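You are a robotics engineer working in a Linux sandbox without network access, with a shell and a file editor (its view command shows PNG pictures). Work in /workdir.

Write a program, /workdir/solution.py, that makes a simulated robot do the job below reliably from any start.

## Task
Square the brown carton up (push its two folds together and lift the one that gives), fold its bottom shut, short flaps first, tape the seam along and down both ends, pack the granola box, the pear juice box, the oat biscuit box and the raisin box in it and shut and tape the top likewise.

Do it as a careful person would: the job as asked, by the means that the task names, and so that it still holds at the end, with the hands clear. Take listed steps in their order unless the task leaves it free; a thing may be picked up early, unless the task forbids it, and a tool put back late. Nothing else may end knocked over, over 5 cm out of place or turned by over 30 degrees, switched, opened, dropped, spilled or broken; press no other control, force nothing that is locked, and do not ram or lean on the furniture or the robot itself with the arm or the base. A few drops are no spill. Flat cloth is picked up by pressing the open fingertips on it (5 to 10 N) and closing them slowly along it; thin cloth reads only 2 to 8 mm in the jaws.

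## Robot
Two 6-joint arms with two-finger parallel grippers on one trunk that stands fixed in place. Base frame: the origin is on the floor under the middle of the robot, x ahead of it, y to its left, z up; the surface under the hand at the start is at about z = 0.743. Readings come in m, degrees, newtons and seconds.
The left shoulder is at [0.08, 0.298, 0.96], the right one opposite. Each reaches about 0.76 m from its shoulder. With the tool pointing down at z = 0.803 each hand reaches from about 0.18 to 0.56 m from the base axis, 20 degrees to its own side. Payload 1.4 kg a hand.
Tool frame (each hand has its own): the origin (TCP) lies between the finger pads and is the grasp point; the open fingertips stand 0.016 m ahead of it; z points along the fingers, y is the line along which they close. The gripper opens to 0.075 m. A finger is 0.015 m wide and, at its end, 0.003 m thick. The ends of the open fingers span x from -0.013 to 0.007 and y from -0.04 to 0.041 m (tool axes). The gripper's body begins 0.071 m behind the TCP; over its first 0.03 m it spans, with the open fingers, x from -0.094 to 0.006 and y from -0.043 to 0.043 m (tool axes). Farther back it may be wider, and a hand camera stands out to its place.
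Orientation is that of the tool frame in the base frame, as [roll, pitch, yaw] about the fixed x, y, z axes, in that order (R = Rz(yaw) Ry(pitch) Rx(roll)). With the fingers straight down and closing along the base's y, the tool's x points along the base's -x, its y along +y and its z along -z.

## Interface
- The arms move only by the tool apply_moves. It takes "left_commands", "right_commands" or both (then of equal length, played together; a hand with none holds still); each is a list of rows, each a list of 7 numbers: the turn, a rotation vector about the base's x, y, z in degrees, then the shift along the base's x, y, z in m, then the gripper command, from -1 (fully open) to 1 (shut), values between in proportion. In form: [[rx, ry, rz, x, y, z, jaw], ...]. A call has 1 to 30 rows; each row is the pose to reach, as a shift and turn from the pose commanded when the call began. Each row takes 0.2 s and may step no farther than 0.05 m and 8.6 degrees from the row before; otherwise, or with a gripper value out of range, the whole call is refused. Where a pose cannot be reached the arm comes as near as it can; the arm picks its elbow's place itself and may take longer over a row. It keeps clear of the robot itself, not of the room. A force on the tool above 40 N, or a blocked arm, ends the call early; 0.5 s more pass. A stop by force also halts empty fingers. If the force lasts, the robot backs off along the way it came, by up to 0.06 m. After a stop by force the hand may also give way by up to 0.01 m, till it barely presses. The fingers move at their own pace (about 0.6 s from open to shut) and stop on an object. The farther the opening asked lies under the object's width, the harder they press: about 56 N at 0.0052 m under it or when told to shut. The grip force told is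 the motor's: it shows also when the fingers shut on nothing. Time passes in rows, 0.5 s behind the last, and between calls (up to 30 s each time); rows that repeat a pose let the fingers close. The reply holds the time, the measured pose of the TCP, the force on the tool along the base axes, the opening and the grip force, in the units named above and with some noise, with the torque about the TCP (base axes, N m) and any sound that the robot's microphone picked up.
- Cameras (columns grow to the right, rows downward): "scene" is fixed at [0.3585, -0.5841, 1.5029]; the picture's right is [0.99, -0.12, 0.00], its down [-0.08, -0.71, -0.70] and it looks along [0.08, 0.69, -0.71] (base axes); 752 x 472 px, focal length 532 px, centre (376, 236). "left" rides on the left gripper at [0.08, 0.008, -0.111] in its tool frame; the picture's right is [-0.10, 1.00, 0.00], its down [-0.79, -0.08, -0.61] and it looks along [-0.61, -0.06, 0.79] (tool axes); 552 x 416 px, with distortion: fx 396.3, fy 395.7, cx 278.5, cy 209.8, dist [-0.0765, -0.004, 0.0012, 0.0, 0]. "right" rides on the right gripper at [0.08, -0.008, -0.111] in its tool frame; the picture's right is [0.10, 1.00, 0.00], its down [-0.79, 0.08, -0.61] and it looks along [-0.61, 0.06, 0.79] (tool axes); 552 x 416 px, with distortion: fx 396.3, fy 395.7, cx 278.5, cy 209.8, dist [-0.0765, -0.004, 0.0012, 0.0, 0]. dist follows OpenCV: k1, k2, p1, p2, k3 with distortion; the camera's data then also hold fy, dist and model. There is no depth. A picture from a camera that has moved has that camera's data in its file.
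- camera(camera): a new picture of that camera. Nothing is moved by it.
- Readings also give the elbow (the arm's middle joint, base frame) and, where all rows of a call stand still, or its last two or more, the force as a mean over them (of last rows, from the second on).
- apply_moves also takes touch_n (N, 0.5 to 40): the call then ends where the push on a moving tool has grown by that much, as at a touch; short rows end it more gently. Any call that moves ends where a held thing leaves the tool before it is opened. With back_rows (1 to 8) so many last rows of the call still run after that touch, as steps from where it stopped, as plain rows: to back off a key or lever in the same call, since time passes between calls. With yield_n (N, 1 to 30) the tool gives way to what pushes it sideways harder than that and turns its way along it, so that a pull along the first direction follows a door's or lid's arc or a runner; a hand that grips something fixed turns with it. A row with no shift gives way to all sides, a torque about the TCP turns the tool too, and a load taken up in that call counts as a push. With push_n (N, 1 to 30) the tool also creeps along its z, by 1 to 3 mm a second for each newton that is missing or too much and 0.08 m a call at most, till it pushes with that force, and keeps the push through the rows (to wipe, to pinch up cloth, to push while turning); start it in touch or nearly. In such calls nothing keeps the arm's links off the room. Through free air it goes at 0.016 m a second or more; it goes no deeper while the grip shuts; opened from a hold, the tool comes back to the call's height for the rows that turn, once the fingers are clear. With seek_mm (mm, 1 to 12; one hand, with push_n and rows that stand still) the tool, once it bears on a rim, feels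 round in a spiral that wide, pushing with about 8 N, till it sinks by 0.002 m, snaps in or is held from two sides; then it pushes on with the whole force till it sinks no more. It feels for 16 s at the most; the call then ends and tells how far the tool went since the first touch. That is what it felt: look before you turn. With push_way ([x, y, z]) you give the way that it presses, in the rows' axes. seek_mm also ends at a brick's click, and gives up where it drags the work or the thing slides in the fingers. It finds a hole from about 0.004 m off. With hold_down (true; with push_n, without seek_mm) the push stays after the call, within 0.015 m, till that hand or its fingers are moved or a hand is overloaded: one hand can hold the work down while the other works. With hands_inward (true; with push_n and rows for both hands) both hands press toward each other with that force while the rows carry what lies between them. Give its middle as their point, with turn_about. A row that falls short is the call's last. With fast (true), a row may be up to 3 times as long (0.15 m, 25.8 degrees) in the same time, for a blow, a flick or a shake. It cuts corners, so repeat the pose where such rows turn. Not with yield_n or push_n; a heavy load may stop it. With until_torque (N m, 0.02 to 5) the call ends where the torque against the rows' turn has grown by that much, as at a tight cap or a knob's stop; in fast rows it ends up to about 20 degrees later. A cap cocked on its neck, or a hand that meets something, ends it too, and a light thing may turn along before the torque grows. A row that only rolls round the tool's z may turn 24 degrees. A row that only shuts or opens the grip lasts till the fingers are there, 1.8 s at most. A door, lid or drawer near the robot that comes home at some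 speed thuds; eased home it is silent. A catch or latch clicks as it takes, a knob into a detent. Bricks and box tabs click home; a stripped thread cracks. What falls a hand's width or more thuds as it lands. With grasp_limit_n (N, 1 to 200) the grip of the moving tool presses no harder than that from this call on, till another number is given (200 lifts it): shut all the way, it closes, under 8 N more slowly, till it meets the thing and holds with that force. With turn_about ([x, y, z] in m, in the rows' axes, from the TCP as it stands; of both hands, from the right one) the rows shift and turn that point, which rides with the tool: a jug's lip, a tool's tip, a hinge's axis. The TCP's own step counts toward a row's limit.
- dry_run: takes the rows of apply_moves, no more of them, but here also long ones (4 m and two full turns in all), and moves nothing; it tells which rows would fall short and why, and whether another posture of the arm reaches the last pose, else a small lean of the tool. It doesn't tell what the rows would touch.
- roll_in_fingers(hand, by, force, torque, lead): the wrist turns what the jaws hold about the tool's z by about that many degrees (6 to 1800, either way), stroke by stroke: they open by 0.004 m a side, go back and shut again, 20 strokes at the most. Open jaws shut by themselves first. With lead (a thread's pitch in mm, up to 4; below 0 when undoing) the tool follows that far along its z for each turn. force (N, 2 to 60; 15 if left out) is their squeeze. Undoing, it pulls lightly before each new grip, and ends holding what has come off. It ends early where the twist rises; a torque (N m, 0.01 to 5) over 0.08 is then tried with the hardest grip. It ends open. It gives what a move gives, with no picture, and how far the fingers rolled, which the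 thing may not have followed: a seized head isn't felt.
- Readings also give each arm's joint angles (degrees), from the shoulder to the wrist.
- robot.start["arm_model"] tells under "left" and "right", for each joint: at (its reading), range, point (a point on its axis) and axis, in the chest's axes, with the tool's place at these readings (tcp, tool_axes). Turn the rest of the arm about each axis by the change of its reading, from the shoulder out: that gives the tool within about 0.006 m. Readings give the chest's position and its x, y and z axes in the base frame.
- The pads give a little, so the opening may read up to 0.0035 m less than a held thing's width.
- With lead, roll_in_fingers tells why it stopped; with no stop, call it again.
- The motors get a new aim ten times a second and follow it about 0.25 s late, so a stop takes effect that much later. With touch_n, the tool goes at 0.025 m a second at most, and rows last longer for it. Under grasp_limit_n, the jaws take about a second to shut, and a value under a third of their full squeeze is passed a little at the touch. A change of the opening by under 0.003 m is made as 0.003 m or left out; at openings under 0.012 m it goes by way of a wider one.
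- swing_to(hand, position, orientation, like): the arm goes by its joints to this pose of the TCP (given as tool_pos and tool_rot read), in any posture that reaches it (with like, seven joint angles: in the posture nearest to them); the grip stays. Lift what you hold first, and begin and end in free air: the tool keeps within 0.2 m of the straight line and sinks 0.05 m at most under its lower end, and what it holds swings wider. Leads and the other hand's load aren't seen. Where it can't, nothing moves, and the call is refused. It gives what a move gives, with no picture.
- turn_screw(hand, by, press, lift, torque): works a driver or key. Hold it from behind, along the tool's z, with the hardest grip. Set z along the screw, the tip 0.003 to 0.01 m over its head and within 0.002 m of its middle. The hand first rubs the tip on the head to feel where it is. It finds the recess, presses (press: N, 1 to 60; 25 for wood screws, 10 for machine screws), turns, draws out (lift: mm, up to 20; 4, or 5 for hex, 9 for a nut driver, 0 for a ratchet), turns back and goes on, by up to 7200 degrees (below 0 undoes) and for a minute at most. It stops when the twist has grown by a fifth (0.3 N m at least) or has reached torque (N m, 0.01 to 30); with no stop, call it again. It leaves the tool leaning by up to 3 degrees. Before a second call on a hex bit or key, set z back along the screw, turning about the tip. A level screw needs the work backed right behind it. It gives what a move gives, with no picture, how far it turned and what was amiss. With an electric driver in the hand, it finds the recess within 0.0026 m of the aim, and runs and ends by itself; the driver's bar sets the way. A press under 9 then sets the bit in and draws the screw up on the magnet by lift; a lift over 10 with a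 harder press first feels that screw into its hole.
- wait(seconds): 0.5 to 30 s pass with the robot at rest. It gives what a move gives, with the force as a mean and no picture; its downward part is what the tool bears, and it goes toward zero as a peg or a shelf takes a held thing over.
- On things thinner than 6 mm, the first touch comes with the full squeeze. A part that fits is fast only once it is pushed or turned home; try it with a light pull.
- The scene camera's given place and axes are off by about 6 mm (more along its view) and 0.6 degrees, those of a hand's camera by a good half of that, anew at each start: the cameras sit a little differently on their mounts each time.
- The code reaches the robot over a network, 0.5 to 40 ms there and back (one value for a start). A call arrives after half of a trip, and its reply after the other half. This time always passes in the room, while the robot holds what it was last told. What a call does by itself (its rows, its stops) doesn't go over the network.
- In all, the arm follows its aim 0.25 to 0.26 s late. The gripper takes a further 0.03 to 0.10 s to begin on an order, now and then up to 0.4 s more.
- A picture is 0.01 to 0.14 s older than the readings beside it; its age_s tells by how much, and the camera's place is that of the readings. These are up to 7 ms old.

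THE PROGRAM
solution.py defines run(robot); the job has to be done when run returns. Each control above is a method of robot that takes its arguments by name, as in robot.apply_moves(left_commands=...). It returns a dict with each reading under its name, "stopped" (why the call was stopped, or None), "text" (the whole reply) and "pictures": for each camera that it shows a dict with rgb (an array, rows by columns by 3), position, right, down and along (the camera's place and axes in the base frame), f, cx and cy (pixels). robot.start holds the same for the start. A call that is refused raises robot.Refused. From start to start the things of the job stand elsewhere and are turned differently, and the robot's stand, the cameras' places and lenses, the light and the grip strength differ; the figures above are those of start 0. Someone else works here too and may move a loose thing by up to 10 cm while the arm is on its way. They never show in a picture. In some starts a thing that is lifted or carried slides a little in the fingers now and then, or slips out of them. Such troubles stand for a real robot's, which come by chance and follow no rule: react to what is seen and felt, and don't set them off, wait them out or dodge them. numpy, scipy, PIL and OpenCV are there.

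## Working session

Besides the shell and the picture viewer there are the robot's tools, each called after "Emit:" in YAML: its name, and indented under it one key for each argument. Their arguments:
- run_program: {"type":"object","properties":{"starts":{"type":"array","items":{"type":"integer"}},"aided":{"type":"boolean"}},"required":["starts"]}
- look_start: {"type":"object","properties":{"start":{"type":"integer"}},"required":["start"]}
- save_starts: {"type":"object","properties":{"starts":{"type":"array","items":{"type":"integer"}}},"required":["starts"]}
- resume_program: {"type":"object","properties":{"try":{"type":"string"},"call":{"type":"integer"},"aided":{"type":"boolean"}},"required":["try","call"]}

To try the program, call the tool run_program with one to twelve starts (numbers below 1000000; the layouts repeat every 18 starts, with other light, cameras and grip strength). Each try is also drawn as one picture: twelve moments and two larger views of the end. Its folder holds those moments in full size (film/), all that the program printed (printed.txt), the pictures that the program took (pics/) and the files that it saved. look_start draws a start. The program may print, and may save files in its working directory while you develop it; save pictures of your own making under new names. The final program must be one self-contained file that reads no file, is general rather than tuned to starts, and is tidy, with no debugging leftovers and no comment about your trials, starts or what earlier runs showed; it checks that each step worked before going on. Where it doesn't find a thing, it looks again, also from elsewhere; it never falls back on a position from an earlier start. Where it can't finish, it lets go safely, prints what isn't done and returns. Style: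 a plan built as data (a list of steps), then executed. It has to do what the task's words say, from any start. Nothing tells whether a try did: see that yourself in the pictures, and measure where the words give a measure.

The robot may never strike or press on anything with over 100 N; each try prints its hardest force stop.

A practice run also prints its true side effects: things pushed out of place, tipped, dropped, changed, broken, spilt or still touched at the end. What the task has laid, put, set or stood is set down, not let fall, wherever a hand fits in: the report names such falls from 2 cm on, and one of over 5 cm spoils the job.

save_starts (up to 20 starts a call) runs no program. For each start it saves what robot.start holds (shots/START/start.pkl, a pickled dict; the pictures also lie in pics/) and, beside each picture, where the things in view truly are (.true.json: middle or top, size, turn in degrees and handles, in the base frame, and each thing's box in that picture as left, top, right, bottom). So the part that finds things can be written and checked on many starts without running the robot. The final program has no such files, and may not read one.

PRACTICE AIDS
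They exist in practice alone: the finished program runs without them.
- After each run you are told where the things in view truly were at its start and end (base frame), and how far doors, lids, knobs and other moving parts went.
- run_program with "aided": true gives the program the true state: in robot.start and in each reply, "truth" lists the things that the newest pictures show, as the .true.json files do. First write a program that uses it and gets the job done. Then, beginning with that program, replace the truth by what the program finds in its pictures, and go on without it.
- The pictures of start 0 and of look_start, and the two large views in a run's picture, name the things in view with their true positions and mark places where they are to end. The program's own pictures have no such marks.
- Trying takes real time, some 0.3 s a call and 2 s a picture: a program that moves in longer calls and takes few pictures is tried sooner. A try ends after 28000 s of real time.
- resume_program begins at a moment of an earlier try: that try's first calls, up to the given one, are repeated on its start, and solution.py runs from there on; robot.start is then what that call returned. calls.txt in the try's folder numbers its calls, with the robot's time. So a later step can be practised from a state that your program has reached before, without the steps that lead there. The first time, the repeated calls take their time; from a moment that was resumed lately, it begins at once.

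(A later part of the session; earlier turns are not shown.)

```bash
cd /workdir && cat src/e_carton.py src/f_bench.py src/g_shift.py src/h_square.py
```

```text
# ---------------------------------------------------------------- the carton

WALLS = {'near': 180, 'far': 0, 'left': 90, 'right': -90}       # where each wall faces, in the carton's axes
LONG_FLAPS = ('near', 'far')
FOLDED_FLAT = -88.0


@dataclass
class Carton:
    """The carton's own x runs across it, y along its seam and z toward the end that is being closed."""
    place: np.ndarray             # on the table, under the middle of its body
    yaw: float = 0.0              # 0 with the seam running from the robot's right to its left
    tip: float = -90.0            # 0 with that end up, -90 with it toward the robot, -180 with it down
    skew: float = FOLDED_FLAT     # 0 when it is square
    based: bool = False           # whether the other end is taped shut
    flaps: dict = field(default_factory=lambda: dict.fromkeys(WALLS, 0.0))     # 0 open, 90 shut

    @property
    def flat(self):
        return self.skew < -80

    @property
    def R(self):
        return Rz(self.yaw) @ Ry(self.tip)

    @property
    def centre(self):
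        below = HEIGHT / 2 + (CARD / 2 if self.based and self.tip >= -90 else FLAP)
        across = WIDTH / 2 * cos(self.skew) + CARD / 2
        return self.place + UP * (below * abs(cos(self.tip)) + across * abs(sin(self.tip)))

    def at(self, x, y, z):
        return self.centre + turned(self.R, vec(x, y, z))

    def folded(self, **angles):
        return replace(self, flaps={**self.flaps, **angles})

    def toward(self, goal, shift, turn):
        return replace(self, place=self.place + (goal.place - self.place) * shift,
                       yaw=self.yaw + (goal.yaw - self.yaw) * turn, tip=self.tip + (goal.tip - self.tip) * turn)

    def wall(self, name):
        """In the carton's axes: a wall's middle, its normal, half its breadth, and the way to its upper crease."""
        if name in LONG_FLAPS:
            side = cos(WALLS[name])
            return side * WIDTH / 2 * Rz(self.skew)[:, 0], side * EX, LENGTH / 2 * EY, HEIGHT / 2 * UP
        along, out, _ = Rz(self.skew).T
        return SIDE[name] * LENGTH / 2 * EY, SIDE[name] * out, WIDTH / 2 * along, (HEIGHT / 2 - CARD) * UP

    def on_flap(self, name, angle, radius, along=0.0):
        """A point on the outside of a flap that stands at an angle, and the flap's normal."""
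        middle, out, half, up = self.wall(name)
        normal = out * cos(angle) + UP * sin(angle)
        local = middle + up + unit(half) * along + (UP * cos(angle) - out * sin(angle)) * radius + normal * CARD / 2
        return self.centre + self.R @ local, self.R @ normal

    def panels(self):
        """For each wall: itself, its flap at the end being closed, and its other flap."""
        parts = []
        for name, angle in self.flaps.items():
            middle, out, half, up = self.wall(name)
            crease = half - 0.003 * unit(half)
            parts += [panel(middle - half - up, 2 * half, 2 * up),
                      panel(middle - crease + up, 2 * crease, FLAP * (UP * cos(angle) - out * sin(angle))),
                      panel(middle - crease - up, 2 * crease, -FLAP * (out if self.based else UP))]
        return self.centre + np.array(parts) @ self.R.T

    def blocks(self, solid=True):
        if self.flat:
            return [replace(Thing(FLAT, self.place, self.yaw - 90).blocks()[0], touchable=True)]
        blocks = [Block(self.centre, self.R, vec(WIDTH * cos(self.skew), LENGTH, HEIGHT), True)] if solid else []
        for a, b, c, d in self.panels():
            x, y = unit(b - a), unit(d - a)
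            blocks.append(Block((a + c) / 2, np.array([x, y, np.cross(x, y)]).T, vec(norm(b - a), norm(d - a), CARD), True))
        return blocks

    def half_extent(self):
        """Half the size of its footprint, across and along the seam."""
        across = HEIGHT / 2 + FLAP if self.tip == -90 else WIDTH / 2
        return vec(across, LENGTH / 2 + WIDTH / 2 * abs(sin(self.skew)), 0)

    def footprint(self):
        return Block(self.place, Rz(self.yaw), 2 * self.half_extent() + UP)

    def outline(self):
        x, y = combinations(np.linspace(-1, 1, 7), np.linspace(-1, 1, 11))
        return self.place + turned(Rz(self.yaw), vec(x, y, 0) * self.half_extent())

    def fitted(self, views, doubt, view_doubt):
        """The carton moved and folded to where its edges are seen; doubt is for place, yaw, skew and flaps."""
        def changed(x):
            return replace(self, place=self.place + x[:3], yaw=self.yaw + x[3], skew=self.skew + x[4],
                           flaps={name: angle + by for (name, angle), by in zip(self.flaps.items(), x[5:])})

        place, yaw, skew, flaps = doubt
        fit = fit_model(views, lambda x: changed(x).panels(), np.zeros(9), [place, place, 0.002, yaw, skew] + [flaps] * 4,
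                        view_doubt, lambda tones: looks_like('card', tones))
        return changed(fit.values), fit


# ---------------------------------------------------------------- the bench: what is where

NOMINAL_TABLE = 0.74
CAMERAS = ('left', 'right', 'scene')
SURVEY_AZIMUTHS = [(50, 45), (20, 15), (-10, -20), (-35, -55), (-60, -85), (-42, 30)]


class Bench:
    """The robot, its eyes and what they have found."""

    def __init__(self, api):
        self.robot, self.eyes = Robot(api), Eyes()
        self.things, self.table, self.carton, self.gun_home = {}, None, None, None
        self.z = NOMINAL_TABLE
        self.packed = {}                           # the boxes in the carton, in the carton's axes

    def imagined(self, *boxes):
        """A copy to try things out on, with no boxes on the table but those given."""
        bench = copy.copy(self)
        bench.robot = copy.copy(self.robot)
        bench.robot.arms = {hand: copy.copy(arm) for hand, arm in self.robot.arms.items()}
        bench.things = {thing.name: thing for thing in (*self.things.values(), *boxes)
                        if thing.name not in BOXES or any(thing is box for box in boxes)}
        return bench

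    def loose_boxes(self):
        return sorted((self.things[name] for name in BOXES if name in self.things),
                      key=lambda box: norm(box.place - ARM_BASE['left']))

    def from_edge(self, points):
        """How far inside the table's outline points lie."""
        return np.min(self.table.size[:2] / 2 - np.abs((points - self.table.centre) @ self.table.R)[..., :2], axis=-1)

    def free_round(self, carton):
        """How far a carton stays from the things on the table and from toppling off it."""
        feet = carton.place + turned(Rz(carton.yaw), direction(np.arange(0, 360, 90)) * vec(0.07, carton.half_extent()[1], 0))
        return min(self.from_edge(feet).min() + 0.01, distance_to(self.surroundings()[1:], carton.outline() + 0.02 * UP).min())

    def surroundings(self, *without):
        """Blocks for the table and the things on it, apart from the carton."""
        top = Block(vec(0.5, 0, self.z - 0.25), np.eye(3), vec(3, 3, 0.5), touchable=True)
        return [top] + [block for name, thing in self.things.items() if name not in without for block in thing.blocks()]

    def obstacles(self, *without):
        return self.surroundings(*without) + (self.carton.blocks() if self.carton else [])

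    def view(self, camera):
        robot = self.robot
        balls = [np.c_[arm.balls(arm.q)[:2]] for hand, arm in robot.arms.items() if hand != camera]
        opening = robot.opening(camera) if camera in SIDE else 0.0
        return self.eyes.adjust(View(camera, robot.picture(camera), opening, np.vstack(balls)))

    def trust_camera(self, hand, error):
        """A hand's camera is off because the hand is: from now on, aim the hand accordingly."""
        camera_axes = np.array([[-0.10, -0.79, -0.61], [1.0, -0.08, -0.06], [0.0, -0.61, 0.79]])
        mirror = vec(1, SIDE[hand], 1)[:, None] * vec(SIDE[hand], 1, 1)
        self.robot.arms[hand].twist = from_rotvec(camera_axes * mirror @ error[:3])

    def lookout(self, hand, target, aside=0.0):
        """A pose high above the table from which a hand's camera sees the target past its fingers."""
        azimuth = heading(target - ARM_BASE[hand]) + aside
        aims = self.robot.arms[hand].aim_at(vec(azimuth, -15, np.arange(72, 114, 3), 85, 0, 0))
        sight = unit(target - aims.p - aims.R @ CAMERA)
        return aims[np.argmax(np.sum(sight * (aims.R @ vec(-0.48, 0, 0.88)), axis=-1))]

    def resting(self, hand):
        return self.lookout(hand, vec(0.45, 0.45 * SIDE[hand], self.z))

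    def survey(self):
        """Look the whole table over, and learn how the cameras and the hands are off."""
        robot, views = self.robot, []
        self.eyes, aside = Eyes(), robot.random.uniform(-5, 5)
        for hand in SIDE:
            self.trust_camera(hand, self.eyes.error[hand])
        for azimuths in SURVEY_AZIMUTHS:
            robot.travel(self.obstacles(), 0.0, **{hand: robot.arms[hand].aim_at(vec(azimuth + aside, -8, 103, 85, 0, 0))
                                                   for hand, azimuth in zip(SIDE, azimuths)})
            views += [self.view(hand) for hand in SIDE] + [self.view('scene') for _ in range(azimuths[1] in (45, -85))]
        things, self.table = self.eyes.survey(views, self.z)
        missing = [name for name in (FLAT, GUN, *BOXES) if name not in things]
        if missing:
            raise Failed(f'not found: {", ".join(missing)}')
        flat = things.pop(FLAT)
        self.things, self.z, self.gun_home = things, flat.place[2], things[GUN]
        self.carton = Carton(flat.place, wrap(flat.yaw + 90))
        for hand in SIDE:
            self.trust_camera(hand, self.eyes.error[hand])

    def fit_carton(self, views, guess, doubt):
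        if not guess.flat:
            return guess.fitted(views, doubt, self.eyes.doubt(views))
        (flat,), fit = self.eyes.fit_things(views, [Thing(FLAT, guess.place, guess.yaw - 90)], doubt[:2])
        return replace(guess, place=flat.place, yaw=flat.yaw + 90), fit

    def glance(self, doubt, guesses=None, flaps=()):
        """Find the carton in pictures taken from where the hands are; the flaps named may stand at any angle."""
        def best(*attempts):
            results.extend(self.fit_carton(views, *attempt) for attempt in attempts)
            return max(results, key=lambda result: result[1].evidence * result[1].support)

        views, results = [self.view(camera) for camera in CAMERAS], []
        guesses = guesses or [self.carton]
        carton, fit = best(*((guess, doubt) for guess in guesses))
        if fit.support < (0.6 if carton.flat else 0.45):
            carton, fit = best(*((replace(guesses[0], place=guesses[0].place + vec(x, y, 0), yaw=guesses[0].yaw + turn),
                                  (0.025, 10, *doubt[2:]))
                                 for x, y, turn in itertools.product((-0.07, 0, 0.07), (-0.07, 0, 0.07), (-20, 0, 20))))
        for name in flaps:
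            carton, fit = best(*((carton.folded(**{name: angle}), (0.004, 1, 1, 5)) for angle in np.arange(-15.0, 91, 15)))
        if fit.support < 0.38:
            raise Failed('the carton does not look as expected')
        self.carton = replace(carton, place=carton.place * LEVEL + self.z * UP)
        return views, fit

    def look(self, doubt=(0.02, 6, 2, 6), guesses=None, flaps=()):
        """Draw both hands back and find the carton."""
        self.robot.travel(self.obstacles(), FULL_OPENING, **{hand: self.lookout(hand, self.carton.centre) for hand in SIDE})
        return self.glance(doubt, guesses, flaps)

    def spot(self, name, *cameras):
        """Whether a thing is found in pictures taken from where the hands are."""
        views, known = [self.view(camera) for camera in cameras], self.things[name]
        for view in views:
            view.ignore(self.carton.panels()[:0 if self.carton.flat else None])
        thing = self.eyes.locate(views, name, self.z, known)
        if thing:
            self.things[name] = Thing(name, thing.place * LEVEL + self.z * UP,
                                      known.yaw + wrap(thing.yaw - known.yaw, 360 if name == GUN else 180))
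        print('   spot', name, errs_of(self))
        return thing is not None

    def find(self, name, hand):
        """Find a thing from where a hand is, or else from above and from both sides."""
        if self.spot(name, hand, 'scene'):
            return self.things[name]
        for aside in (0, 35, -35):
            self.robot.travel(self.obstacles(name), FULL_OPENING,
                              **{hand: self.lookout(hand, self.things[name].place, aside) for hand in SIDE})
            if self.spot(name, *CAMERAS):
                raise Failed(f'the {name} was not in sight')
        raise Failed(f'the {name} is not found')


# ---------------------------------------------------------------- moving the carton between two fingertips

ENOUGH = 0.02       # room to spare beyond which one posture is as good as another


def side_of(carton, bearing):
    """Where a fingertip meets the side of the carton that faces a bearing, and which way it pushes."""
    height = 0.0 if carton.flat else carton.centre[2] - carton.place[2] + 0.02 * abs(cos(carton.tip))
    return (carton.place + Rz(carton.yaw) @ (direction(bearing) * carton.half_extent()) + height * UP,
            -direction(carton.yaw + bearing))


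def two_tip_hold(bench, path, bearing):
    """The best way for both hands to hold the carton along a path, the left one on the side facing a bearing."""
    robot, stages, least = bench.robot, [{} for _ in path], 1.0
    swivel, dip, roll, share = combinations(range(-90, 91, 30), (25, 40, 55, 70, 85), range(-90, 91, 30), (0, 0.5, 1))
    for hand, facing in (('left', bearing), ('right', bearing + 180)):
        tests = []
        for carton, stage in zip(path, stages):
            spot, inward = side_of(carton, facing)
            azimuth = path[0].yaw + facing + 180 + swivel + share * (carton.yaw - path[0].yaw)
            other = robot.arms['left'].joints(stage['left'])[0] if stage else None
            tests.append((Aim(spot, slant(azimuth, dip, roll), inward), bench.surroundings() + carton.blocks(), other))
        ends = [(aims.shifted(0.03 * (UP - aims.force)), *rest) for aims, *rest in (tests[0], tests[-1])]
        spare = robot.comfort(hand, tests + ends, 0.0)
        # A tip that leans into its push rises as the wrist gives, and would slip over a flat carton.
        awkward = np.abs(cos(swivel) * sin(2 * dip)) / 100 if path[0].flat else np.abs(dip - 50) / 30000
        best = np.argmax(np.minimum(spare, ENOUGH) - awkward - np.abs(swivel) / 30000)
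        least = min(least, spare[best])
        for stage, (aims, *_) in zip(stages, tests):
            stage[hand] = aims[best]
    return least, stages


def miss_between(carton, goal):
    return norm((carton.place - goal.place) * LEVEL) + 0.003 * abs(carton.yaw - goal.yaw)


def plan_shift(bench, goal):
    """The path that brings the carton nearest to the goal in one hold, and the hands' aims along it."""
    start, things = bench.carton, bench.surroundings()[1:]
    spots = [replace(goal, place=goal.place + vec(x, y, 0)) for x, y in ((0, 0), (-0.06, 0), (-0.1, 0.06))]
    paths = [[start.toward(spot, shift * min(1, k * haste), turn * k ** haste) for k in np.linspace(0, 1, 5)]
             for spot in spots for shift, turn, haste in zip(*combinations((1, 0.5), (1, 0.65, 0.35, 0), (1, 2)))]
    options = []
    for path in sorted(paths, key=lambda path: miss_between(path[-1], goal)):
        gaps = [distance_to(things, carton.outline() + 0.01 * UP).min() for carton in path]
        if (min(gaps) < min(0.008, gaps[0] - 0.003) or bench.table.distance(path[-1].place - 0.1 * UP) > -0.07
                or miss_between(path[-1], goal) > 0.9 * miss_between(start, goal)):
            continue
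        for bearing in (90, 0, 180) if start.flat or start.tip != -90 else (90,):
            options.append((*two_tip_hold(bench, path, bearing), path))
            if options[-1][0] > 0.012:
                return options[-1][1:]
    if not options or max(option[0] for option in options) < 0:
        raise Failed('there is no way to slide the carton')
    return max(options, key=lambda option: option[0])[1:]


def each(stage, change):
    return {hand: change(aim) for hand, aim in stage.items()}


def land_on_table(bench, stage):
    """Bring shut fingertips down on the table; gives how far above their aims they come to rest."""
    robot = bench.robot
    robot.travel(bench.obstacles(), 0.0, **each(stage, lambda aim: aim.shifted(0.06 * UP)))
    robot.move(rest=0, **each(stage, lambda aim: aim.shifted(0.022 * UP)))
    robot.move(step=0.005, rest=2, **each(stage, lambda aim: aim.shifted(-0.006 * UP)))
    return {hand: (robot.place(hand) - aim.p) * UP for hand, aim in stage.items()}


def shift_carton(bench, goal, tolerance=0.03):
    """Slide and turn the carton on the table until it is at the goal."""
    robot = bench.robot
    for _ in range(5):
        if miss_between(bench.carton, goal) < tolerance:
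            return
        stages, path = plan_shift(bench, replace(bench.carton, place=goal.place, yaw=goal.yaw))
        flat = bench.carton.flat
        beside = each(stages[0], lambda aim: aim.shifted(-0.028 * aim.force))
        if flat:
            rise = land_on_table(bench, beside)
            stages = [{hand: aim.shifted(rise[hand], aim.force) for hand, aim in stage.items()} for stage in stages]
        else:
            robot.travel(bench.obstacles(), 0.0, **beside)
        squeeze, press = (7, 3 * UP) if flat else (3.5, ZERO)
        held = [each(stage, lambda aim: replace(aim, force=squeeze * aim.force - press)) for stage in stages]
        robot.follow([each(stages[0], lambda aim: replace(aim, force=-press)), held[0]], step=0.005)
        bench.carton = path[-1]
        robot.follow(held[1:], step=0.014, rest=2)
        robot.move(step=0.012, **each(stages[-1], lambda aim: aim.shifted(-0.03 * aim.force)))
        robot.move(rest=0, **each(stages[-1], lambda aim: aim.shifted(0.03 * (UP - aim.force))))
        bench.look()
    raise Failed('the carton does not stay where it is slid')


# ---------------------------------------------------------------- squaring the carton and turning it

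PADDLE = vec(0.006, 0, 0.012)      # the narrow side of the shut fingertips


def at_folds(flat, wall, force=0.0, gap=0.0):
    """Aims at both folds of a carton that lay flat, once its right wall has risen by an angle."""
    R = Rz(flat.yaw)
    left = flat.place + R @ vec(0, 0.207 + gap, 0)
    right = flat.place + R @ vec(0, -0.037 - gap - 0.17 * cos(wall), 0.17 * sin(wall))
    push = unit(left - right) * force
    paddle = Rx(max(-25, 8 - 0.35 * wall)) @ Ry(-0.15 * wall) @ slant(0.2 * max(0, wall - 60) - 75, 90)
    return {'left': Aim(left, R @ slant(-65, 42, -70), -push * LEVEL - 3 * UP * (gap == 0)),
            'right': Aim(right - 0.006 * UP * min(1, wall / 8), R @ paddle, push - 2 * UP * (gap + wall == 0), PADDLE)}


def spring_open(bench, flat):
    """Push the folds together and lift the right one until the carton gives."""
    robot = bench.robot
    rise = land_on_table(bench, at_folds(flat, 0, gap=0.028))

    def stages(*schedule):
        raw = [(wall, at_folds(flat, wall, force)) for wall, force in schedule]
        return [{hand: aim.shifted(rise[hand] * (hand == 'left' or wall == 0), aim.force) for hand, aim in stage.items()}
                for wall, stage in raw]

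    robot.follow(stages(*((0, force) for force in (0, 1, 2, 3, 5, 8))), step=0.005)
    for lift, force in ((8, 30), (12, 33), (16, 36)):
        robot.follow(stages((lift, 10), (lift, force - 10), (lift, force - 5), (lift, force - 2), (lift, force)), step=0.01, rest=3)
        robot.follow(stages((lift + 4, force - 4), (lift + 8, force - 10), (lift + 14, 15), (36, 10)), step=0.012)
        if norm(robot.place('left') - robot.place('right')) < 0.408:
            robot.follow(stages((42, 8), (50, 7), (60, 6), (70, 5), (80, 5), (90, 5), (100, 4)), step=0.012)
            bench.carton = replace(flat, place=flat.place + 0.085 * Rz(flat.yaw)[:, 1], skew=10.0)
            return
        robot.follow(stages((20, 10), (0, 8)), step=0.012)
    raise Failed('the carton does not give')


def set_creases(bench, carton, wall, seconds):
    """Push the lying carton's right wall past upright and hold it, so that it springs back to square."""
    robot, leftward = bench.robot, Rz(carton.yaw)[:, 1]

    def paddle(angle, slide, force=ZERO):
        flat = replace(carton, place=carton.place + leftward * (slide - 0.085 - WIDTH / 2 * sin(carton.skew)))
        return replace(at_folds(flat, angle)['right'], force=force)

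    slide = 0.04 * (wall - 105) / 35
    robot.move(right=[paddle(105 + (wall - 105) * k ** 1.2, slide * k, -7 * UP) for k in np.linspace(0, 1, 5)],
               step=0.012, rest=round(5 * seconds))
    robot.move(right=[paddle(angle, slide) for angle in np.linspace(wall - 5, 70, 5)], step=0.02)
    robot.move(right=robot.aim('right').shifted(0.03 * UP - 0.05 * leftward))
    bench.carton = replace(carton, place=carton.place + leftward * (slide - WIDTH / 2 * sin(carton.skew)), skew=0.0)
    bench.look((0.02, 6, 6, 2), [replace(bench.carton, skew=skew) for skew in (0.0, -15.0)])


def square_up(bench):
    robot = bench.robot
    if bench.carton.flat:
        shift_carton(bench, bench.stations['squaring'])
        spring_open(bench, bench.carton)
        away = Rz(bench.carton.yaw)[:, 1]
        robot.move(left=[robot.aim('left').shifted(by) for by in (0.02 * away + 0.01 * UP, 0.05 * away + 0.07 * UP, 0.15 * away + 0.18 * UP)])
        set_creases(bench, bench.carton, 140, 5)


def flap_pinch(carton, pitch, out=0.0):
    """The right hand's aim for pinching the far long flap; its fingers are pitched as if the carton were."""
    return Aim(carton.at(WIDTH / 2, 0.06, HEIGHT / 2 + FLAP - 0.022 + out),
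               Rz(carton.yaw) @ Ry(pitch) @ Rx(-30) @ Rz(-90), point=ZERO)


def stand_up(bench):
    """Lift the lying carton by its upper flap until it stands with that end up."""
    robot, lying = bench.robot, bench.carton
    station = bench.stations['folding']
    standing = replace(lying, place=station.place, yaw=station.yaw, tip=0.0)
    robot.travel(bench.obstacles(), 0.05, right=flap_pinch(lying, 110, 0.05).shifted(0.008 * UP))
    robot.move(right=flap_pinch(lying, 103), step=0.015)
    robot.grip(right=0.0)
    if not 0.001 < robot.opening('right') < 0.01:
        raise Failed('the flap is not between the fingers')
    start, end = flap_pinch(lying, 103), flap_pinch(standing, 169)
    arc = []
    for k in np.linspace(0.125, 1, 8):
        p = (start.p + (end.p - 0.027 * standing.R[:, 0] - start.p) * k * k) * LEVEL
        height = (end.p[2] - bench.z) * sin(70 * k) + WIDTH * cos(70 * k)
        arc.append(replace(start.toward(end, k), p=p + (bench.z + height) * UP))
    robot.move(right=arc, turn=5, step=0.02, rest=0)
    bench.carton = standing
    robot.move(right=end.shifted(-0.007 * standing.R[:, 0]), step=0.008, rest=2)
    robot.grip(right=0.05)
    robot.move(right=flap_pinch(standing, 160).shifted(standing.R @ vec(-0.027, -0.05, 0.06)))
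    bench.look()
```

```bash
cd /workdir && cat src/n_pack.py src/m_station.py dev/h5.py dev/h4.py dev/h1.py dev/harness.py
```

```text
# ---------------------------------------------------------------- turning the carton over and packing it

def quarter_turn_hold(bench, carton):
    """The room to spare and the hands' aims for tipping the carton on by 90 degrees, open fingertips on its ends."""
    shares, lifts = (0, 0.02, 0.15, 0.3, 0.5, 0.7, 0.85, 0.98, 1), (0, *[0.015] * 7, 0)
    path = [replace(carton, place=carton.place + lift * UP, tip=carton.tip + 90 * k) for k, lift in zip(shares, lifts)]
    cone, pitch, roll = combinations((20, 30, 40, 50, 60), range(80, 161, 10), (-90, 90))
    stages, least = [{} for _ in path], min(map(bench.free_round, (path[0], path[-1])))
    for hand, side in SIDE.items():
        aims = [Aim(c.at(0, side * (LENGTH + CARD) / 2, 0),
                    Rz(c.yaw) @ Ry(pitch + 90 * k) @ Rx(side * (90 - cone)) @ Rz(roll), -side * c.R[:, 1])
                for c, k in zip(path, shares)]
        tests = aims[::2] + [aim.shifted(-0.03 * aim.force) for aim in (aims[0], aims[-1])]
        spare = bench.robot.comfort(hand, [(aim, bench.surroundings()) for aim in tests] + [(aims[0], carton.blocks())], FULL_OPENING)
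        best = np.argmax(np.minimum(spare, ENOUGH) - (np.abs(cone - 30) + np.abs(pitch - 120)) / 30000)
        least = min(least, spare[best])
        for stage, aim in zip(stages, aims):
            stage[hand] = aim[best]
    return least, stages


def turn_over(bench):
    """Turn the carton from its open end onto its taped bottom."""
    robot = bench.robot
    while bench.carton.tip < 0:
        bring_carton(bench, (0.42, -0.06, -10), lambda *case: quarter_turn_hold(*case)[0])
        start, stages = bench.carton, quarter_turn_hold(bench, bench.carton)[1]
        robot.travel(bench.obstacles(), FULL_OPENING, **each(stages[0], lambda aim: aim.shifted(-0.03 * aim.force)))
        robot.settle(*SIDE)
        held = [each(stage, lambda aim: replace(aim, force=11 * aim.force)) for stage in stages]
        robot.follow([stages[0], held[0]], step=0.005, rest=2)
        robot.follow(held[1:-1], step=0.015, turn=6, rest=0)
        bench.carton = replace(start, tip=start.tip + 90)
        robot.follow(held[-1:], step=0.005, rest=2)
        peek(bench, 'scene')
        robot.follow([stages[-1], each(stages[-1], lambda aim: aim.shifted(-0.03 * aim.force))], step=0.012)
        bench.look(guesses=[bench.carton, start])
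        if bench.carton.tip == start.tip:
            raise Failed('the carton has not turned')


SLOTS = [(1, -1), (-1, -1), (1, 1), (-1, 1)]          # the corners of the carton's floor, in the order of filling
SWINGS = (0, -12, -24, 12)                            # how the hand may lean across the carton as it comes in


def in_slot(name, slot):
    """A box in a corner of the carton, in the carton's axes."""
    row, end = slot
    return Thing(name, vec(0.04 * row, end * (LENGTH - SIZE[name][0] - 0.022) / 2, 1.5 * CARD - HEIGHT / 2), 90 * end)


def on_table(carton, packed):
    return Thing(packed.name, carton.at(*packed.place), carton.yaw + packed.yaw)


def way_in(carton, box, grasp, swing):
    """Aims that lower a box down the middle of the carton and then bring it into its corner."""
    x, y, _ = box.place
    aims = []
    for aside, back, rise, lean in ((0, 0.014, HEIGHT + FLAP + 0.015, swing), (0, 0.014, 0.13, swing / 3),
                                    (0, 0.008, 0.055, 0), (1, 0.003, 0.047, -175 * x), (1, 0, 0.001, -175 * x)):
        there = on_table(carton, replace(box, place=box.place + vec(x * (aside - 1), -np.sign(y) * back, rise)))
        aim = grasp.on(there.place, there.yaw)
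        aims.append(replace(aim, R=carton.R @ Ry(lean) @ carton.R.T @ aim.R))
    return aims


def ease_of_packing(bench, carton, box):
    """The room to spare on the way in, for each swing and each grasp."""
    inside = carton.blocks(solid=False) + [replace(on_table(carton, other).blocks()[0], touchable=True)
                                           for other in bench.packed.values()]
    return np.array([bench.robot.comfort('left', [(aim, inside) for aim in way_in(carton, box, box_grasps(box.name), swing)], 0.06)
                     for swing in SWINGS])


def room_to_pack(bench, carton):
    bench, spare = bench.imagined(), []
    for slot in SLOTS[len(bench.packed):]:
        box = in_slot(BOXES[0], slot)
        spare.append(ease_of_packing(bench, carton, box).max())
        bench.packed = {**bench.packed, slot: box}
        if spare[-1] < 0:
            break
    return 2 * min(spare)


def pack_a_box(bench):
    """Pack whichever box is the easiest to take."""
    robot = bench.robot
    bring_carton(bench, (0.41, -0.03, -40), room_to_pack)
    carton, slot = bench.carton, SLOTS[len(bench.packed)]
    inside = {box.name: ease_of_packing(bench, carton, in_slot(box.name, slot)) for box in bench.loose_boxes()}

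    def best_grasp(*boxes):
        ways = [way for box in boxes for way in both_ways(box)]
        spare = np.array([np.minimum(ease_of_grasps(bench, way), inside[way.name]) for way in ways])
        awkward = (np.abs(SWINGS)[:, None] + np.abs(BOX_LEAN - 30) - 400 * BOX_OFFSET) / 30000
        way, swing, grasp = np.unravel_index(np.argmax(spare - awkward), spare.shape)
        return (ways[way], box_grasps(ways[way].name)[grasp], SWINGS[swing]) if spare.max() > 0.003 else None

    if not best_grasp(*bench.loose_boxes()):
        move_box(bench, bench.loose_boxes()[0].name, best_grasp)
    box, grasp, swing = best_grasp(*bench.loose_boxes())
    bench.things[box.name] = box
    pick_up(bench, 'left', box.name, grasp)
    goal = in_slot(box.name, slot)
    way = way_in(carton, goal, grasp, swing)
    robot.travel(bench.surroundings(box.name) + carton.blocks(solid=False), pace=0.8, left=way[0])
    robot.settle('left')
    peek(bench, 'scene', 'left')
    robot.move(step=0.015, turn=4, left=way[1:-1])
    robot.settle('left')
    peek(bench, 'scene', 'left')
    robot.move(step=0.008, rest=2, left=way[-1])
    peek(bench, 'scene', 'left'); print('     ', box.name, grasp.p, to_rotvec(grasp.R), swing, (robot.place('left') - way[-1].p) @ carton.R * 1000)
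    if norm(robot.place('left') - way[-1].p) > 0.018:
        raise Failed(f'the {box.name} does not reach the floor of the carton')
    robot.arms['left'].carry()
    bench.packed[box.name] = goal
    del bench.things[box.name]
    robot.grip(left=SIZE[box.name][1] + 0.009)
    robot.move(step=0.02, left=way[-2::-1])
    peek(bench, 'left'); packed_report(bench)
    bench.look()


def pack(bench):
    while bench.loose_boxes():
        pack_a_box(bench)
        mark(bench, 'pack%d' % len(bench.packed))


# ---------------------------------------------------------------- making room for a piece of work

def choose_station(bench, usual, room_for):
    """Where a piece of work is best done, and a test for whether a box hinders it there.

    usual is the (x, y, yaw) that suits the arms; room_for(bench, carton) gives the room that the work has to spare.
    """
    carton, bare = bench.carton, bench.imagined()

    def hinders(station, spare, box):
        with_box = bench.imagined(box)
        gaps = [distance_to(box.blocks(), carton.toward(station, k, k).outline() + 0.02 * UP).min() for k in np.linspace(0, 1, 5)]
        return min(gaps) < min(0.02, gaps[0] - 0.002) or room_for(with_box, station) < min(spare - 0.001, 0.012)

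    options = [(0.05 + math.hypot(x, y) + 0.003 * abs(turn),
                replace(carton, place=vec(usual[0] + x, usual[1] + y, bench.z), yaw=usual[2] + turn))
               for x, y, turn in zip(*combinations(np.arange(-3, 5) * 0.03, np.arange(-5, 7) * 0.04, range(-30, 31, 10)))]
    least, best = math.inf, None
    for cost, station in [(0.0, carton)] + sorted(options, key=lambda option: option[0]):
        if cost > least or bare.free_round(station) < (0.005 if station is carton else 0.02):
            continue
        spare = room_for(bare, station)
        cost += 10 * max(0.0, 0.016 - spare)
        if spare > 0 and cost < least:
            test = functools.partial(hinders, station, spare)
            cost += 0.07 * sum(map(test, bench.loose_boxes()))
            if cost < least:
                least, best = cost, (station, test)
    if best is None:
        raise Failed('there is no place on the table for this work')
    return best


def bring_carton(bench, usual, room_for):
    """Bring the carton to where a piece of work can be done, and clear away the boxes that hinder it."""
    for _ in range(3):
        station, hinders = choose_station(bench, usual, room_for)
        for box in filter(hinders, bench.loose_boxes()):
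            move_box(bench, box.name, lambda moved: not hinders(moved))
        shift_carton(bench, station)
        if room_for(bench, bench.carton) > 0:
            return
    raise Failed('there is no room for this work')
def fingers(B,c):
    if B.robot.api.fake: return
    B.view('scene'); r=B.robot; T=r.api.now; o=''
    for h in SIDE:
        p,R=r.reading(h); R=R@r.arms[h].twist
        o+=' %s %s %s F%s'%(h[0],*[((p+R@(TIP+s*.039*EY)-c.place)@Rz(c.yaw)*1000).round().astype(int) for s in(1,-1)],felt(r,h).round().astype(int))
    print(o,[(n[13:],((vec(*T[n]['centre'])-c.place)*1000).round().astype(int).tolist()) for n in('brown carton','brown carton right wall') if n in T])
def main(B,done):
    robot=B.robot; c=B.carton; sp,stages=quarter_turn_hold(B,c); print(sp,[stages[0][h].R[:,2] for h in SIDE])
    robot.travel(B.obstacles(), FULL_OPENING, **each(stages[0], lambda aim: aim.shifted(-0.03 * aim.force)))
    robot.settle(*SIDE); fingers(B,c)
    held = [each(stage, lambda aim: replace(aim, force=8.5 * aim.force)) for stage in stages]
    robot.follow([stages[0], held[0]], step=0.005, rest=2); fingers(B,c)
    for s in held[1:]:
        robot.follow([s],step=.015,turn=6); fingers(B,c)
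def upside(B):
    B.carton=Carton(B.carton.place,B.carton.yaw,-180.0,0.0,True); B.packed={}
def main(B,done):
    steps(B,done,[('upside',upside),('flip',turn_over),('pack',pack)])
def canon(B):
    B.survey(); print(errs_of(B)); report(B); print({h:to_rotvec(a.twist).round(1) for h,a in B.robot.arms.items()}); stations(B)
def stations(B):
    at=lambda x,y,yaw=0: Carton(vec(x,y,B.z),yaw)
    B.stations=dict(squaring=at(.45,-.2),folding=at(.42,-.06),taping=at(.45,-.15,45),gun=Thing(GUN,vec(.42,-.45,B.z),55))
def main(B,done):
    stations(B)
    if done=='gun': hold_and_tape(B); done='tape'; mark(B,done)
    steps(B,done,[('survey',canon),('square',square_up),('stand',stand_up),('shorts',fold_short_flaps),('turn',lambda B:shift_carton(B,B.stations['taping'])),('longs',fold_long_flaps),('fetch',fetch_gun),('tape',tape_seam)])

# ---- experiment harness
import os as _os, pickle as _pk, io as _io, contextlib as _cl, traceback as _tb, time as _time, zlib as _zl
np.set_printoptions(precision=3, suppress=True, linewidth=170)
def freeze(x):
    if isinstance(x,dict): return {k:freeze(v) for k,v in x.items() if k not in ('api','pictures') and not callable(v)}
    if isinstance(x,(list,tuple)): return type(x)(freeze(v) for v in x)
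    if type(x).__name__ in ('Bench','Robot','Arm','Aim','Eyes','Thing','Carton','Block','View','Fit','Grasp'): return {'__c':type(x).__name__,**freeze({k:v for k,v in vars(x).items() if k not in ('tones','free')})}
    return x
def thaw(x):
    if isinstance(x,(list,tuple)): return type(x)(thaw(v) for v in x)
    if not isinstance(x,dict): return x
    d={k:thaw(v) for k,v in x.items() if k!='__c'}
    if '__c' not in x: return d
    o=object.__new__(globals()[x['__c']]); vars(o).update(d); return o
class Spy:
    """logs calls, keeps truth"""
    def __init__(s,api):
        s.api=api; s.Refused=api.Refused; s.start=api.start; s.T={}; s.fresh={}; s.now={}; s.log=[]; s.bot=None; s.verbose=False; s.pics=[]; s.looks=[]; s.fake=type(api).__name__=='Fake'
        if 'left_tool_pos' not in s.start: s.start=api.wait(seconds=0.5)
        s.note(s.start); s.t=s.start['time_s']
    def note(s,r):
        s.fresh={x['name']:x for x in r.get('truth') or []}; s.T.update(s.fresh)
    def camera(s,**k):
        r=s.api.camera(**k); s.note(r); s.now.update(s.fresh); s.pics.append([k['camera'],s.t,dict(s.fresh)]); return r
    def __getattr__(s,n):
        def f(**k):
            r=getattr(s.api,n)(**k); s.t=r.get('time_s',s.t); s.now={}
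            ex=[l for l in r['text'].split('\n') if not l.startswith(('left_','right_','chest','time_s','left joints','right joints','stops so far'))]
            if ex and 'heard: rip' not in ex[0]: print('   !! %.1f'%s.t,n,ex)
            if n=='apply_moves' and s.verbose and not s.fake:
                for h in SIDE:
                    if h+'_commands' in k:
                        a=s.bot.arms[h]; R=Rotation.from_euler('xyz',r[h+'_tool_rot'],degrees=True).as_matrix(); p=vec(*r[h+'_tool_pos']); q=inverse(h,p,R)[0]; p=p+R@a.twist@a.aim.point
                        print('  t=%.1f'%s.t,h[0],p,'err',((p-a.aim.p)*1000).round(),'F',np.round(r[h+'_wrist_force']),'op',r[h+'_opening'])
            return r
        return f
def mark(B,name):
    a=B.robot.api; a.log.append((name,a.t,_pk.dumps((freeze(B),a.T)))); print('== mark',name,a.t,'cpu %.0f'%(_time.process_time()-_T0))
def truth_of(T,c):
    """true centre (xy), yaw, skew near the believed carton c"""
    g=lambda n:T.get('brown carton'+n); P=lambda n:vec(*g(n)['centre']); o={}
    for a,b in (('',' back wall'),(' left wall',' right wall')):
        if g(a) and g(b): o['p']=(P(a)+P(b))/2
    for n in (' left wall',' right wall'):
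        if g(n) and 'now' in g(n): o['wall']=g(n)['now']
    if g(' back wall') and 'wall' not in o: o['wall']=180-g(' back wall')['now']
    for n in (' front top flap',' back top flap',' front bottom flap',' back bottom flap'):
        if g(n) and 'axis' in g(n): o['yaw']=c.yaw+wrap(heading(vec(*g(n)['axis']))-90-c.yaw,180)
    if 'p' not in o and 'yaw' in o:
        for n in (' left wall',' right wall'):
            if g(n): d=direction(o['yaw']+90); o['p']=P(n)-d*np.sign((P(n)-c.centre)@d)*0.12
    return o
def flaps_of(T): return ' '.join('%s=%g'%(''.join(w[0] for w in n.split()[2:4]),round(t['now'])) for n,t in sorted(T.items()) if 'now' in t and abs(t['now'])>1.5 and 'flap' in n)
def report(B,fit=None):
    a=B.robot.api; c=B.carton; o=truth_of(a.now,c)
    print('   %s#%d t=%.0f'%('see' if fit else 'peek',len(a.pics),a.t),*((c.place[:2],'yaw %.0f skew %.0f'%(c.yaw,c.skew),' '.join('%s%.0f'%(k[0],v) for k,v in c.flaps.items()),'sup %.2f/%d'%(fit.support,fit.evidence)) if fit else ()),
          '| err',((c.centre-o['p'])*1000).round() if 'p' in o else '?','%.0f'%(c.yaw-o['yaw']) if 'yaw' in o else '?','wall',o.get('wall'),flaps_of(a.now))
def peek(B,*cams):
    if B.robot.api.fake: return
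    for c in cams or ('scene',): B.view(c)
    report(B)
_view=Bench.view
def _v(B,camera):
    v=_view(B,camera); a=B.robot.api; a.pics[-1].append(dict(op=B.robot.opening(camera) if camera in SIDE else 0,balls=v.balls,white=B.eyes.white[camera].copy(),error=B.eyes.error[camera].copy(),carton=freeze(B.carton),things=freeze(B.things))); return v
Bench.view=_v
_glance=Bench.glance
def _g(B,*a,**k):
    api=B.robot.api
    if api.fake: return [],Fit(0,np.zeros((3,6)),1,100)
    api.looks.append((len(api.pics),freeze((B.carton,a,k)))); fit=None
    try: views,fit=_glance(B,*a,**k)
    finally: report(B,fit)
    return views,fit
Bench.glance=_g
def errs_of(B):
    T=B.robot.api.T; o=[]
    for n,t in B.things.items():
        x=T.get({GUN:'red tape gun'}.get(n,n))
        if x: o.append('%s %.0f,%.0f,%.0f'%(n[:4],*(t.place-vec(*x['centre']))[:2]*1000,wrap(t.yaw-x['yaw'],180 if 'box' in n else 360)))
    return ' | '.join(o)+''.join(' | z %.0f'%((B.z-x['foot_top_z'][0])*1000) for n,x in T.items() if 'pear' in n)
def run(api):
    global _T0; _T0=_time.process_time()
    spy=Spy(api); B=Bench(spy); f=_io.StringIO(); done=None
    if 'STATE' in globals():
        done,blob=STATE; S,T=_pk.loads(_zl.decompress(blob)); spy.T={**T,**spy.T}; old=thaw(S)
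        for h in SIDE: vars(B.robot.arms[h]).update(vars(old.robot.arms[h]))
        del old.robot; vars(B).update(vars(old))
    spy.bot=B.robot
    if spy.fake: api.prepare(B)
    with _cl.redirect_stdout(f):
        try: main(B,done)
        except Exception: print(''.join([l[:170]+'\n' for l in _tb.format_exc().splitlines() if l.strip(' ~^')][-7:]))
        mark(B,'end')
    if spy.fake: print(f.getvalue()[-int(_os.environ.get('V',1500)):] if 'V' in _os.environ or 'Error' in f.getvalue() or 'Failed' in f.getvalue() else 'kinematics ok, cpu %.0f'%(_time.process_time()-_T0)); return
    open('out.txt','w').write(f.getvalue()); _pk.dump(spy.log,open('log.pkl','wb')); _pk.dump((spy.pics,spy.looks),open('pics.pkl','wb'))
def steps(B,done,L):
    names=[n for n,_ in L]
    for n,f in L[names.index(done)+1 if done in names else 0:]:
        f(B); mark(B,n)
        if n==globals().get('UNTIL'): break

def roller_report(r,m,miss):
    B=r.bench; a=B.robot.api
    if a.fake: return
    if m[2]%90==0: B.view('left'); B.view('scene')
    R=B.carton.R; o=truth_of(a.now,B.carton); mm=lambda v:(v@R*1000).round().astype(int); g=a.now.get('red tape gun'); p,Rr=B.robot.reading('right')
    print('   roll',m,'miss',mm(miss),'felt',mm(r.felt),'trim',mm(r.trim),'moved',mm(o['p']-B.carton.centre) if 'p' in o else '','%.0f'%(o.get('yaw',np.nan)-B.carton.yaw),
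          'gun',mm(vec(*g['centre'])-p-Rr@B.robot.arms['right'].twist@TAPING.in_tool(vec(0,0,.029))) if g else '',' '.join(x for x in flaps_of(a.now).split() if x[-3:]!='=90'),B.robot.heard.replace('heard:','')); B.robot.heard=''
def felt(r,h):
    a=r.arms[h]; q=inverse(h,*r.reading(h))[0]; lag=inverse(h,a.command.p,a.command.R)[0]-q
    J=np.array([lean_for(h,q,e,a.aim.point) for e in np.eye(3)]).T
    return np.linalg.lstsq(J/friction(q)[:,None],lag/friction(q),rcond=None)[0]
def tips(B,*x):
    c=B.carton; o=truth_of(B.robot.api.now,c); p0=o.get('p',c.centre); r=B.robot
    if not r.api.fake: print('      ',np.round(x,1),' | '.join('%s at %s miss %s F %s'%(h[0],(((r.place(h)-p0)@c.R-UP*HEIGHT/2)*1000).round(),((r.place(h)-r.aim(h).p)@c.R*1000).round(),(felt(r,h)@c.R).round(1)) for h in SIDE))

def packed_report(B):
    T=B.robot.api.now
    print('     packed:',*['%s %s yaw %.0f tilt %s |'%(n[:4],((vec(*T[n]['centre'])-B.carton.centre)@B.carton.R*1000).round(),wrap(T[n]['yaw']-B.carton.yaw-90,180),T[n].get('tilt')) for n in B.packed if n in T])

def traced(name,say,after=False):
    f=globals()[name]
    def g(*a,**k):
        if not after: print('  >',name,say(*a))
        r=f(*a,**k)
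        if after: print('  >',name,say(r,*a))
        return r
    globals()[name]=g
_at=lambda t:'(%.2f %.2f %.0f)'%(*t.place[:2],t.yaw)
_gr=lambda g:'off %.3f dip %.0f'%(g.p[0],np.degrees(np.arcsin(-g.R[2,2])))
traced('choose_station',lambda r,B,u,f:'%s -> %s spare %.3f'%(_at(B.carton),_at(r[0]),f(B.imagined(),r[0])),True)
traced('plan_shift',lambda r,B,g:'%s -> %s'%(_at(B.carton),_at(r[1][-1])),True)
traced('drag_box',lambda r,B,b:'%s %s -> %s'%(b.name,_at(b),_at(B.things[b.name])),True)
traced('pick_up',lambda B,h,n,g:'%s %s %s'%(n,_at(B.things[n]),_gr(g)))
traced('put_down',lambda B,h,g,t:_at(t))
```

```bash
cd /workdir && cat out.sh show.sh mk.py; for r in 064 065; do echo == $r; cut -c1-260 runs/${r}_start14/out.txt; cat runs/${r}_start14/printed.txt | tail -5; done; ls runs/065_start14 runs/065_start14/pics; cat dev/e8.py
```

```text
#!/bin/bash
# out.sh : out.txt of all starts of the latest run
n=$(ls runs | tail -1 | cut -c1-3); for d in runs/${1:-$n}*; do echo "#### $d"; cut -c1-${W:-220} $d/out.txt | grep -v "${X:-^$}" | tail -${N:-80}; done
#!/bin/bash
# show.sh [cols scale] : latest run's out.txt + montage of its pictures
d=$(ls -d runs/* | tail -1); echo $d; cut -c1-${W:-260} $d/out.txt
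python3 mont.py v/a.png ${1:-4} ${2:-0.65} $(ls $d/pics/*png | grep -v /000 | tail -${N:-12})
import sys,pickle,glob,json,zlib,os,numpy as np
# [UNTIL=mark] mk.py exp START | mk.py exp runNo[_startN] markName  -> solution.py (experiment) + offline reach check; prints the call to resume from
s=''.join(open(f).read() for f in sorted(glob.glob('src/[a-y]_*.py')))+open('dev/harness.py').read()+''.join(open('dev/%s.py'%e).read() for e in sys.argv[1].split(','))
L=None
if len(sys.argv)>3:
    d=glob.glob('runs/%s*'%sys.argv[2])[0]; n=int(d.split('start')[1])
    L=[x for x in pickle.load(open(d+'/log.pkl','rb')) if x[0]==sys.argv[3]][-1]
    c=[l.split() for l in open(d+'/calls.txt') if l[0].isdigit()]
    print(d,[x[0] for x in c if abs(float(x[1])-L[1])<0.11 and x[3]!='camera'])
    s+='\nSTATE=%r\n'%((os.environ.get('AS',L[0]),zlib.compress(L[2])),)
else: n=int(sys.argv[2])
if os.environ.get('UNTIL'): s+='\nUNTIL=%r\n'%os.environ['UNTIL']
open('solution.py','w').write(s)
if os.environ.get('NOFAKE'): sys.exit()
import solution as S
exec(open('dev/fake.py').read())
S.run(Fake(n,L))
== 064
0.02004090931283697 [array([ 0.449, -0.858, -0.25 ]), array([ 0.589,  0.777, -0.22 ])]
 l [ 18 154 153] [-20 154  85] F[ 2 -2  0] r [  16 -154  154] [ -10 -154   80] F[-1 -1  2] [('', [-86, -2, 134]), ('right wall', [3, -122, 134])]
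 l [ 19 123 151] [-20 123  83] F[  5 -15  -2] r [   7 -120  151] [ -20 -120   78] F[ 2 12  0] [('', [-85, 3, 135]), ('right wall', [2, -118, 134])]
 l [ 22 123 176] [-21 123 111] F[-3 -8  1] r [   9 -119  179] [ -22 -119  108] F[ 1 12 -2] [('', [-84, 4, 166]), ('right wall', [2, -118, 161])]
 l [ 26 122 189] [-35 123 139] F[-7 -4  5] r [  15 -120  202] [ -36 -120  143] F[ 1 13 -3] [('', [-27, 3, 193]), ('right wall', [53, -118, 158])]
 l [ 34 107 199] [-38 109 171] F[-5 -2  3] r [   9 -103  192] [ -62 -105  159] F[ 1  7 -2] [('', [-44, 23, 134]), ('right wall', [-9, -123, 134])]
 l [ 52  99 194] [-26 104 188] F[-5 -4 -3] r [  23 -104  190] [ -55 -104  184] F[ 2  9 -7] [('', [-36, 16, 134]), ('right wall', [3, -129, 134])]
 l [ 69  93 189] [ -8 102 198] F[ -9  -6 -10] r [  39 -109  188] [ -38 -108  202] F[  3  14 -14] [('', [-22, 11, 133]), ('right wall', [17, -134, 132])]
 l [ 78  90 186] [  2 101 197] F[-10  -6 -14] r [  45 -111  186] [ -30 -109  205] F[  6  16 -19] [('', [-17, 9, 131]), ('right wall', [22, -136, 131])]
== mark end 372.5 cpu 1
== 065
0.014176347849064087 [array([ 0.449, -0.858, -0.25 ]), array([ 0.708,  0.656, -0.262])]
 l [-20 155 102] [ 19 155 170] F[ 0 -2  0] r [  14 -153  170] [ -14 -153   97] F[1 1 1] [('', [-86, -2, 134]), ('right wall', [3, -122, 134])]
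 l [-22 125  99] [ 17 125 166] F[  3 -13   0] r [  10 -123  169] [ -17 -124   96] F[ 3 11  0] [('', [-85, 0, 134]), ('right wall', [4, -121, 134])]
 l [-23 125 117] [ 19 125 183] F[  1 -11   0] r [  16 -124  196] [ -11 -124  123] F[ 2 11 -2] [('', [-81, -4, 151]), ('right wall', [13, -120, 147])]
 l [-28 124 138] [ 24 123 195] F[ 0 -8  0] r [  22 -124  209] [ -17 -125  142] F[ 2 11 -3] [('', [-83, -4, 134]), ('right wall', [10, -121, 134])]
 l [-37 123 153] [ 28 122 196] F[ 0 -7  1] r [  31 -125  211] [ -23 -126  155] F[ 2 11 -3] [('', [-83, -6, 134]), ('right wall', [11, -122, 134])]
 l [-39 123 161] [ 36 121 183] F[ 0 -7  1] r [  39 -125  194] [ -30 -126  158] F[ 0 11 -3] [('', [-83, -6, 134]), ('right wall', [11, -122, 134])]
 l [-34 122 175] [ 44 120 177] F[-1 -8 -3] r [  41 -126  163] [ -36 -126  151] F[ 0 12 -4] [('', [-75, -4, 134]), ('right wall', [15, -124, 134])]
 l [-29 122 177] [ 47 119 158] F[-2 -8 -6] r [  41 -127  129] [ -37 -125  139] F[-1 12 -4] [('', [-75, -1, 134]), ('right wall', [11, -124, 134])]
 l [-32 125 131] [ 36 123  94] F[-1 -8 -2] r [  39 -125   92] [ -35 -124  116] F[-1 10 -2] [('', [-76, -1, 134]), ('right wall', [14, -122, 134])]
 l [-33 125 112] [ 34 124  73] F[ 0 -9 -1] r [  39 -124   74] [ -35 -124  100] F[-1 10 -3] [('', [-76, -1, 134]), ('right wall', [14, -121, 134])]
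== mark end 374.9 cpu 1
runs/065_start14:
calls.txt
film
film.png
log.pkl
out.txt
pics
pics.pkl
printed.txt
solution.py

runs/065_start14/pics:
327_scene.json
327_scene.png
329_scene.json
329_scene.png
331_scene.json
331_scene.png
333_scene.json
333_scene.png
335_scene.json
335_scene.png
337_scene.json
337_scene.png
339_scene.json
339_scene.png
341_scene.json
341_scene.png
343_scene.json
343_scene.png
345_scene.json
345_scene.png
U=V(0,0,1)
def side(h,yaw,pit,gam=30):
    s=SIDE[h]
    return Rz(yaw+90)@Ry(pit)@Rx(s*(90-gam))@Rz(-s*90)
def both(c,yaw,pit,half,*jaw):
    X=Rz(yaw)@V(1,0,0)
    return {h:(*tip(c-SIDE[h]*X*half,side(h,yaw,pit)),*jaw) for h in SIDE}
def squeeze(b,yaw,F):
    X=Rz(yaw)@V(1,0,0)
    for h in SIDE:
        p,R=b.aim(h); b.bias[h]=push_bias(h,b.want[h],SIDE[h]*X*F,p+R@TIP)
def main(b):
    c=V(0.4145,-0.090,0.83); yaw=-102
    b.go(**both(c+U*0.10,yaw,140,0.19,-1),free=True)
    b.go(**both(c,yaw,118,0.17))
    b.go(**both(c,yaw,118,0.122),step=0.015)
    squeeze(b,yaw,6); b.go(**both(c,yaw,118,0.122),hold=3)
    b.pic('left','right','scene'); print(angles(b.last_pic))
    e=V(0.43,-0.04,0.731+0.135)
    for k in np.linspace(0,1,5)[1:]:
        squeeze(b,yaw+12*k,6)
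        b.go(**both(c+(e-c)*k+U*(0.05*math.sin(k*math.pi)+0.02*k),yaw+12*k,118+90*k,0.122),turn=6,hold=0)
        b.pic('scene'); print(angles(b.last_pic))
    b.go(**both(e,-90,208,0.122),step=0.01,hold=2); b.pic('scene'); print(angles(b.last_pic))
    squeeze(b,-90,0)
    b.go(**both(e,-90,208,0.16),step=0.015); b.pic('left','right','scene'); print(angles(b.last_pic))
```

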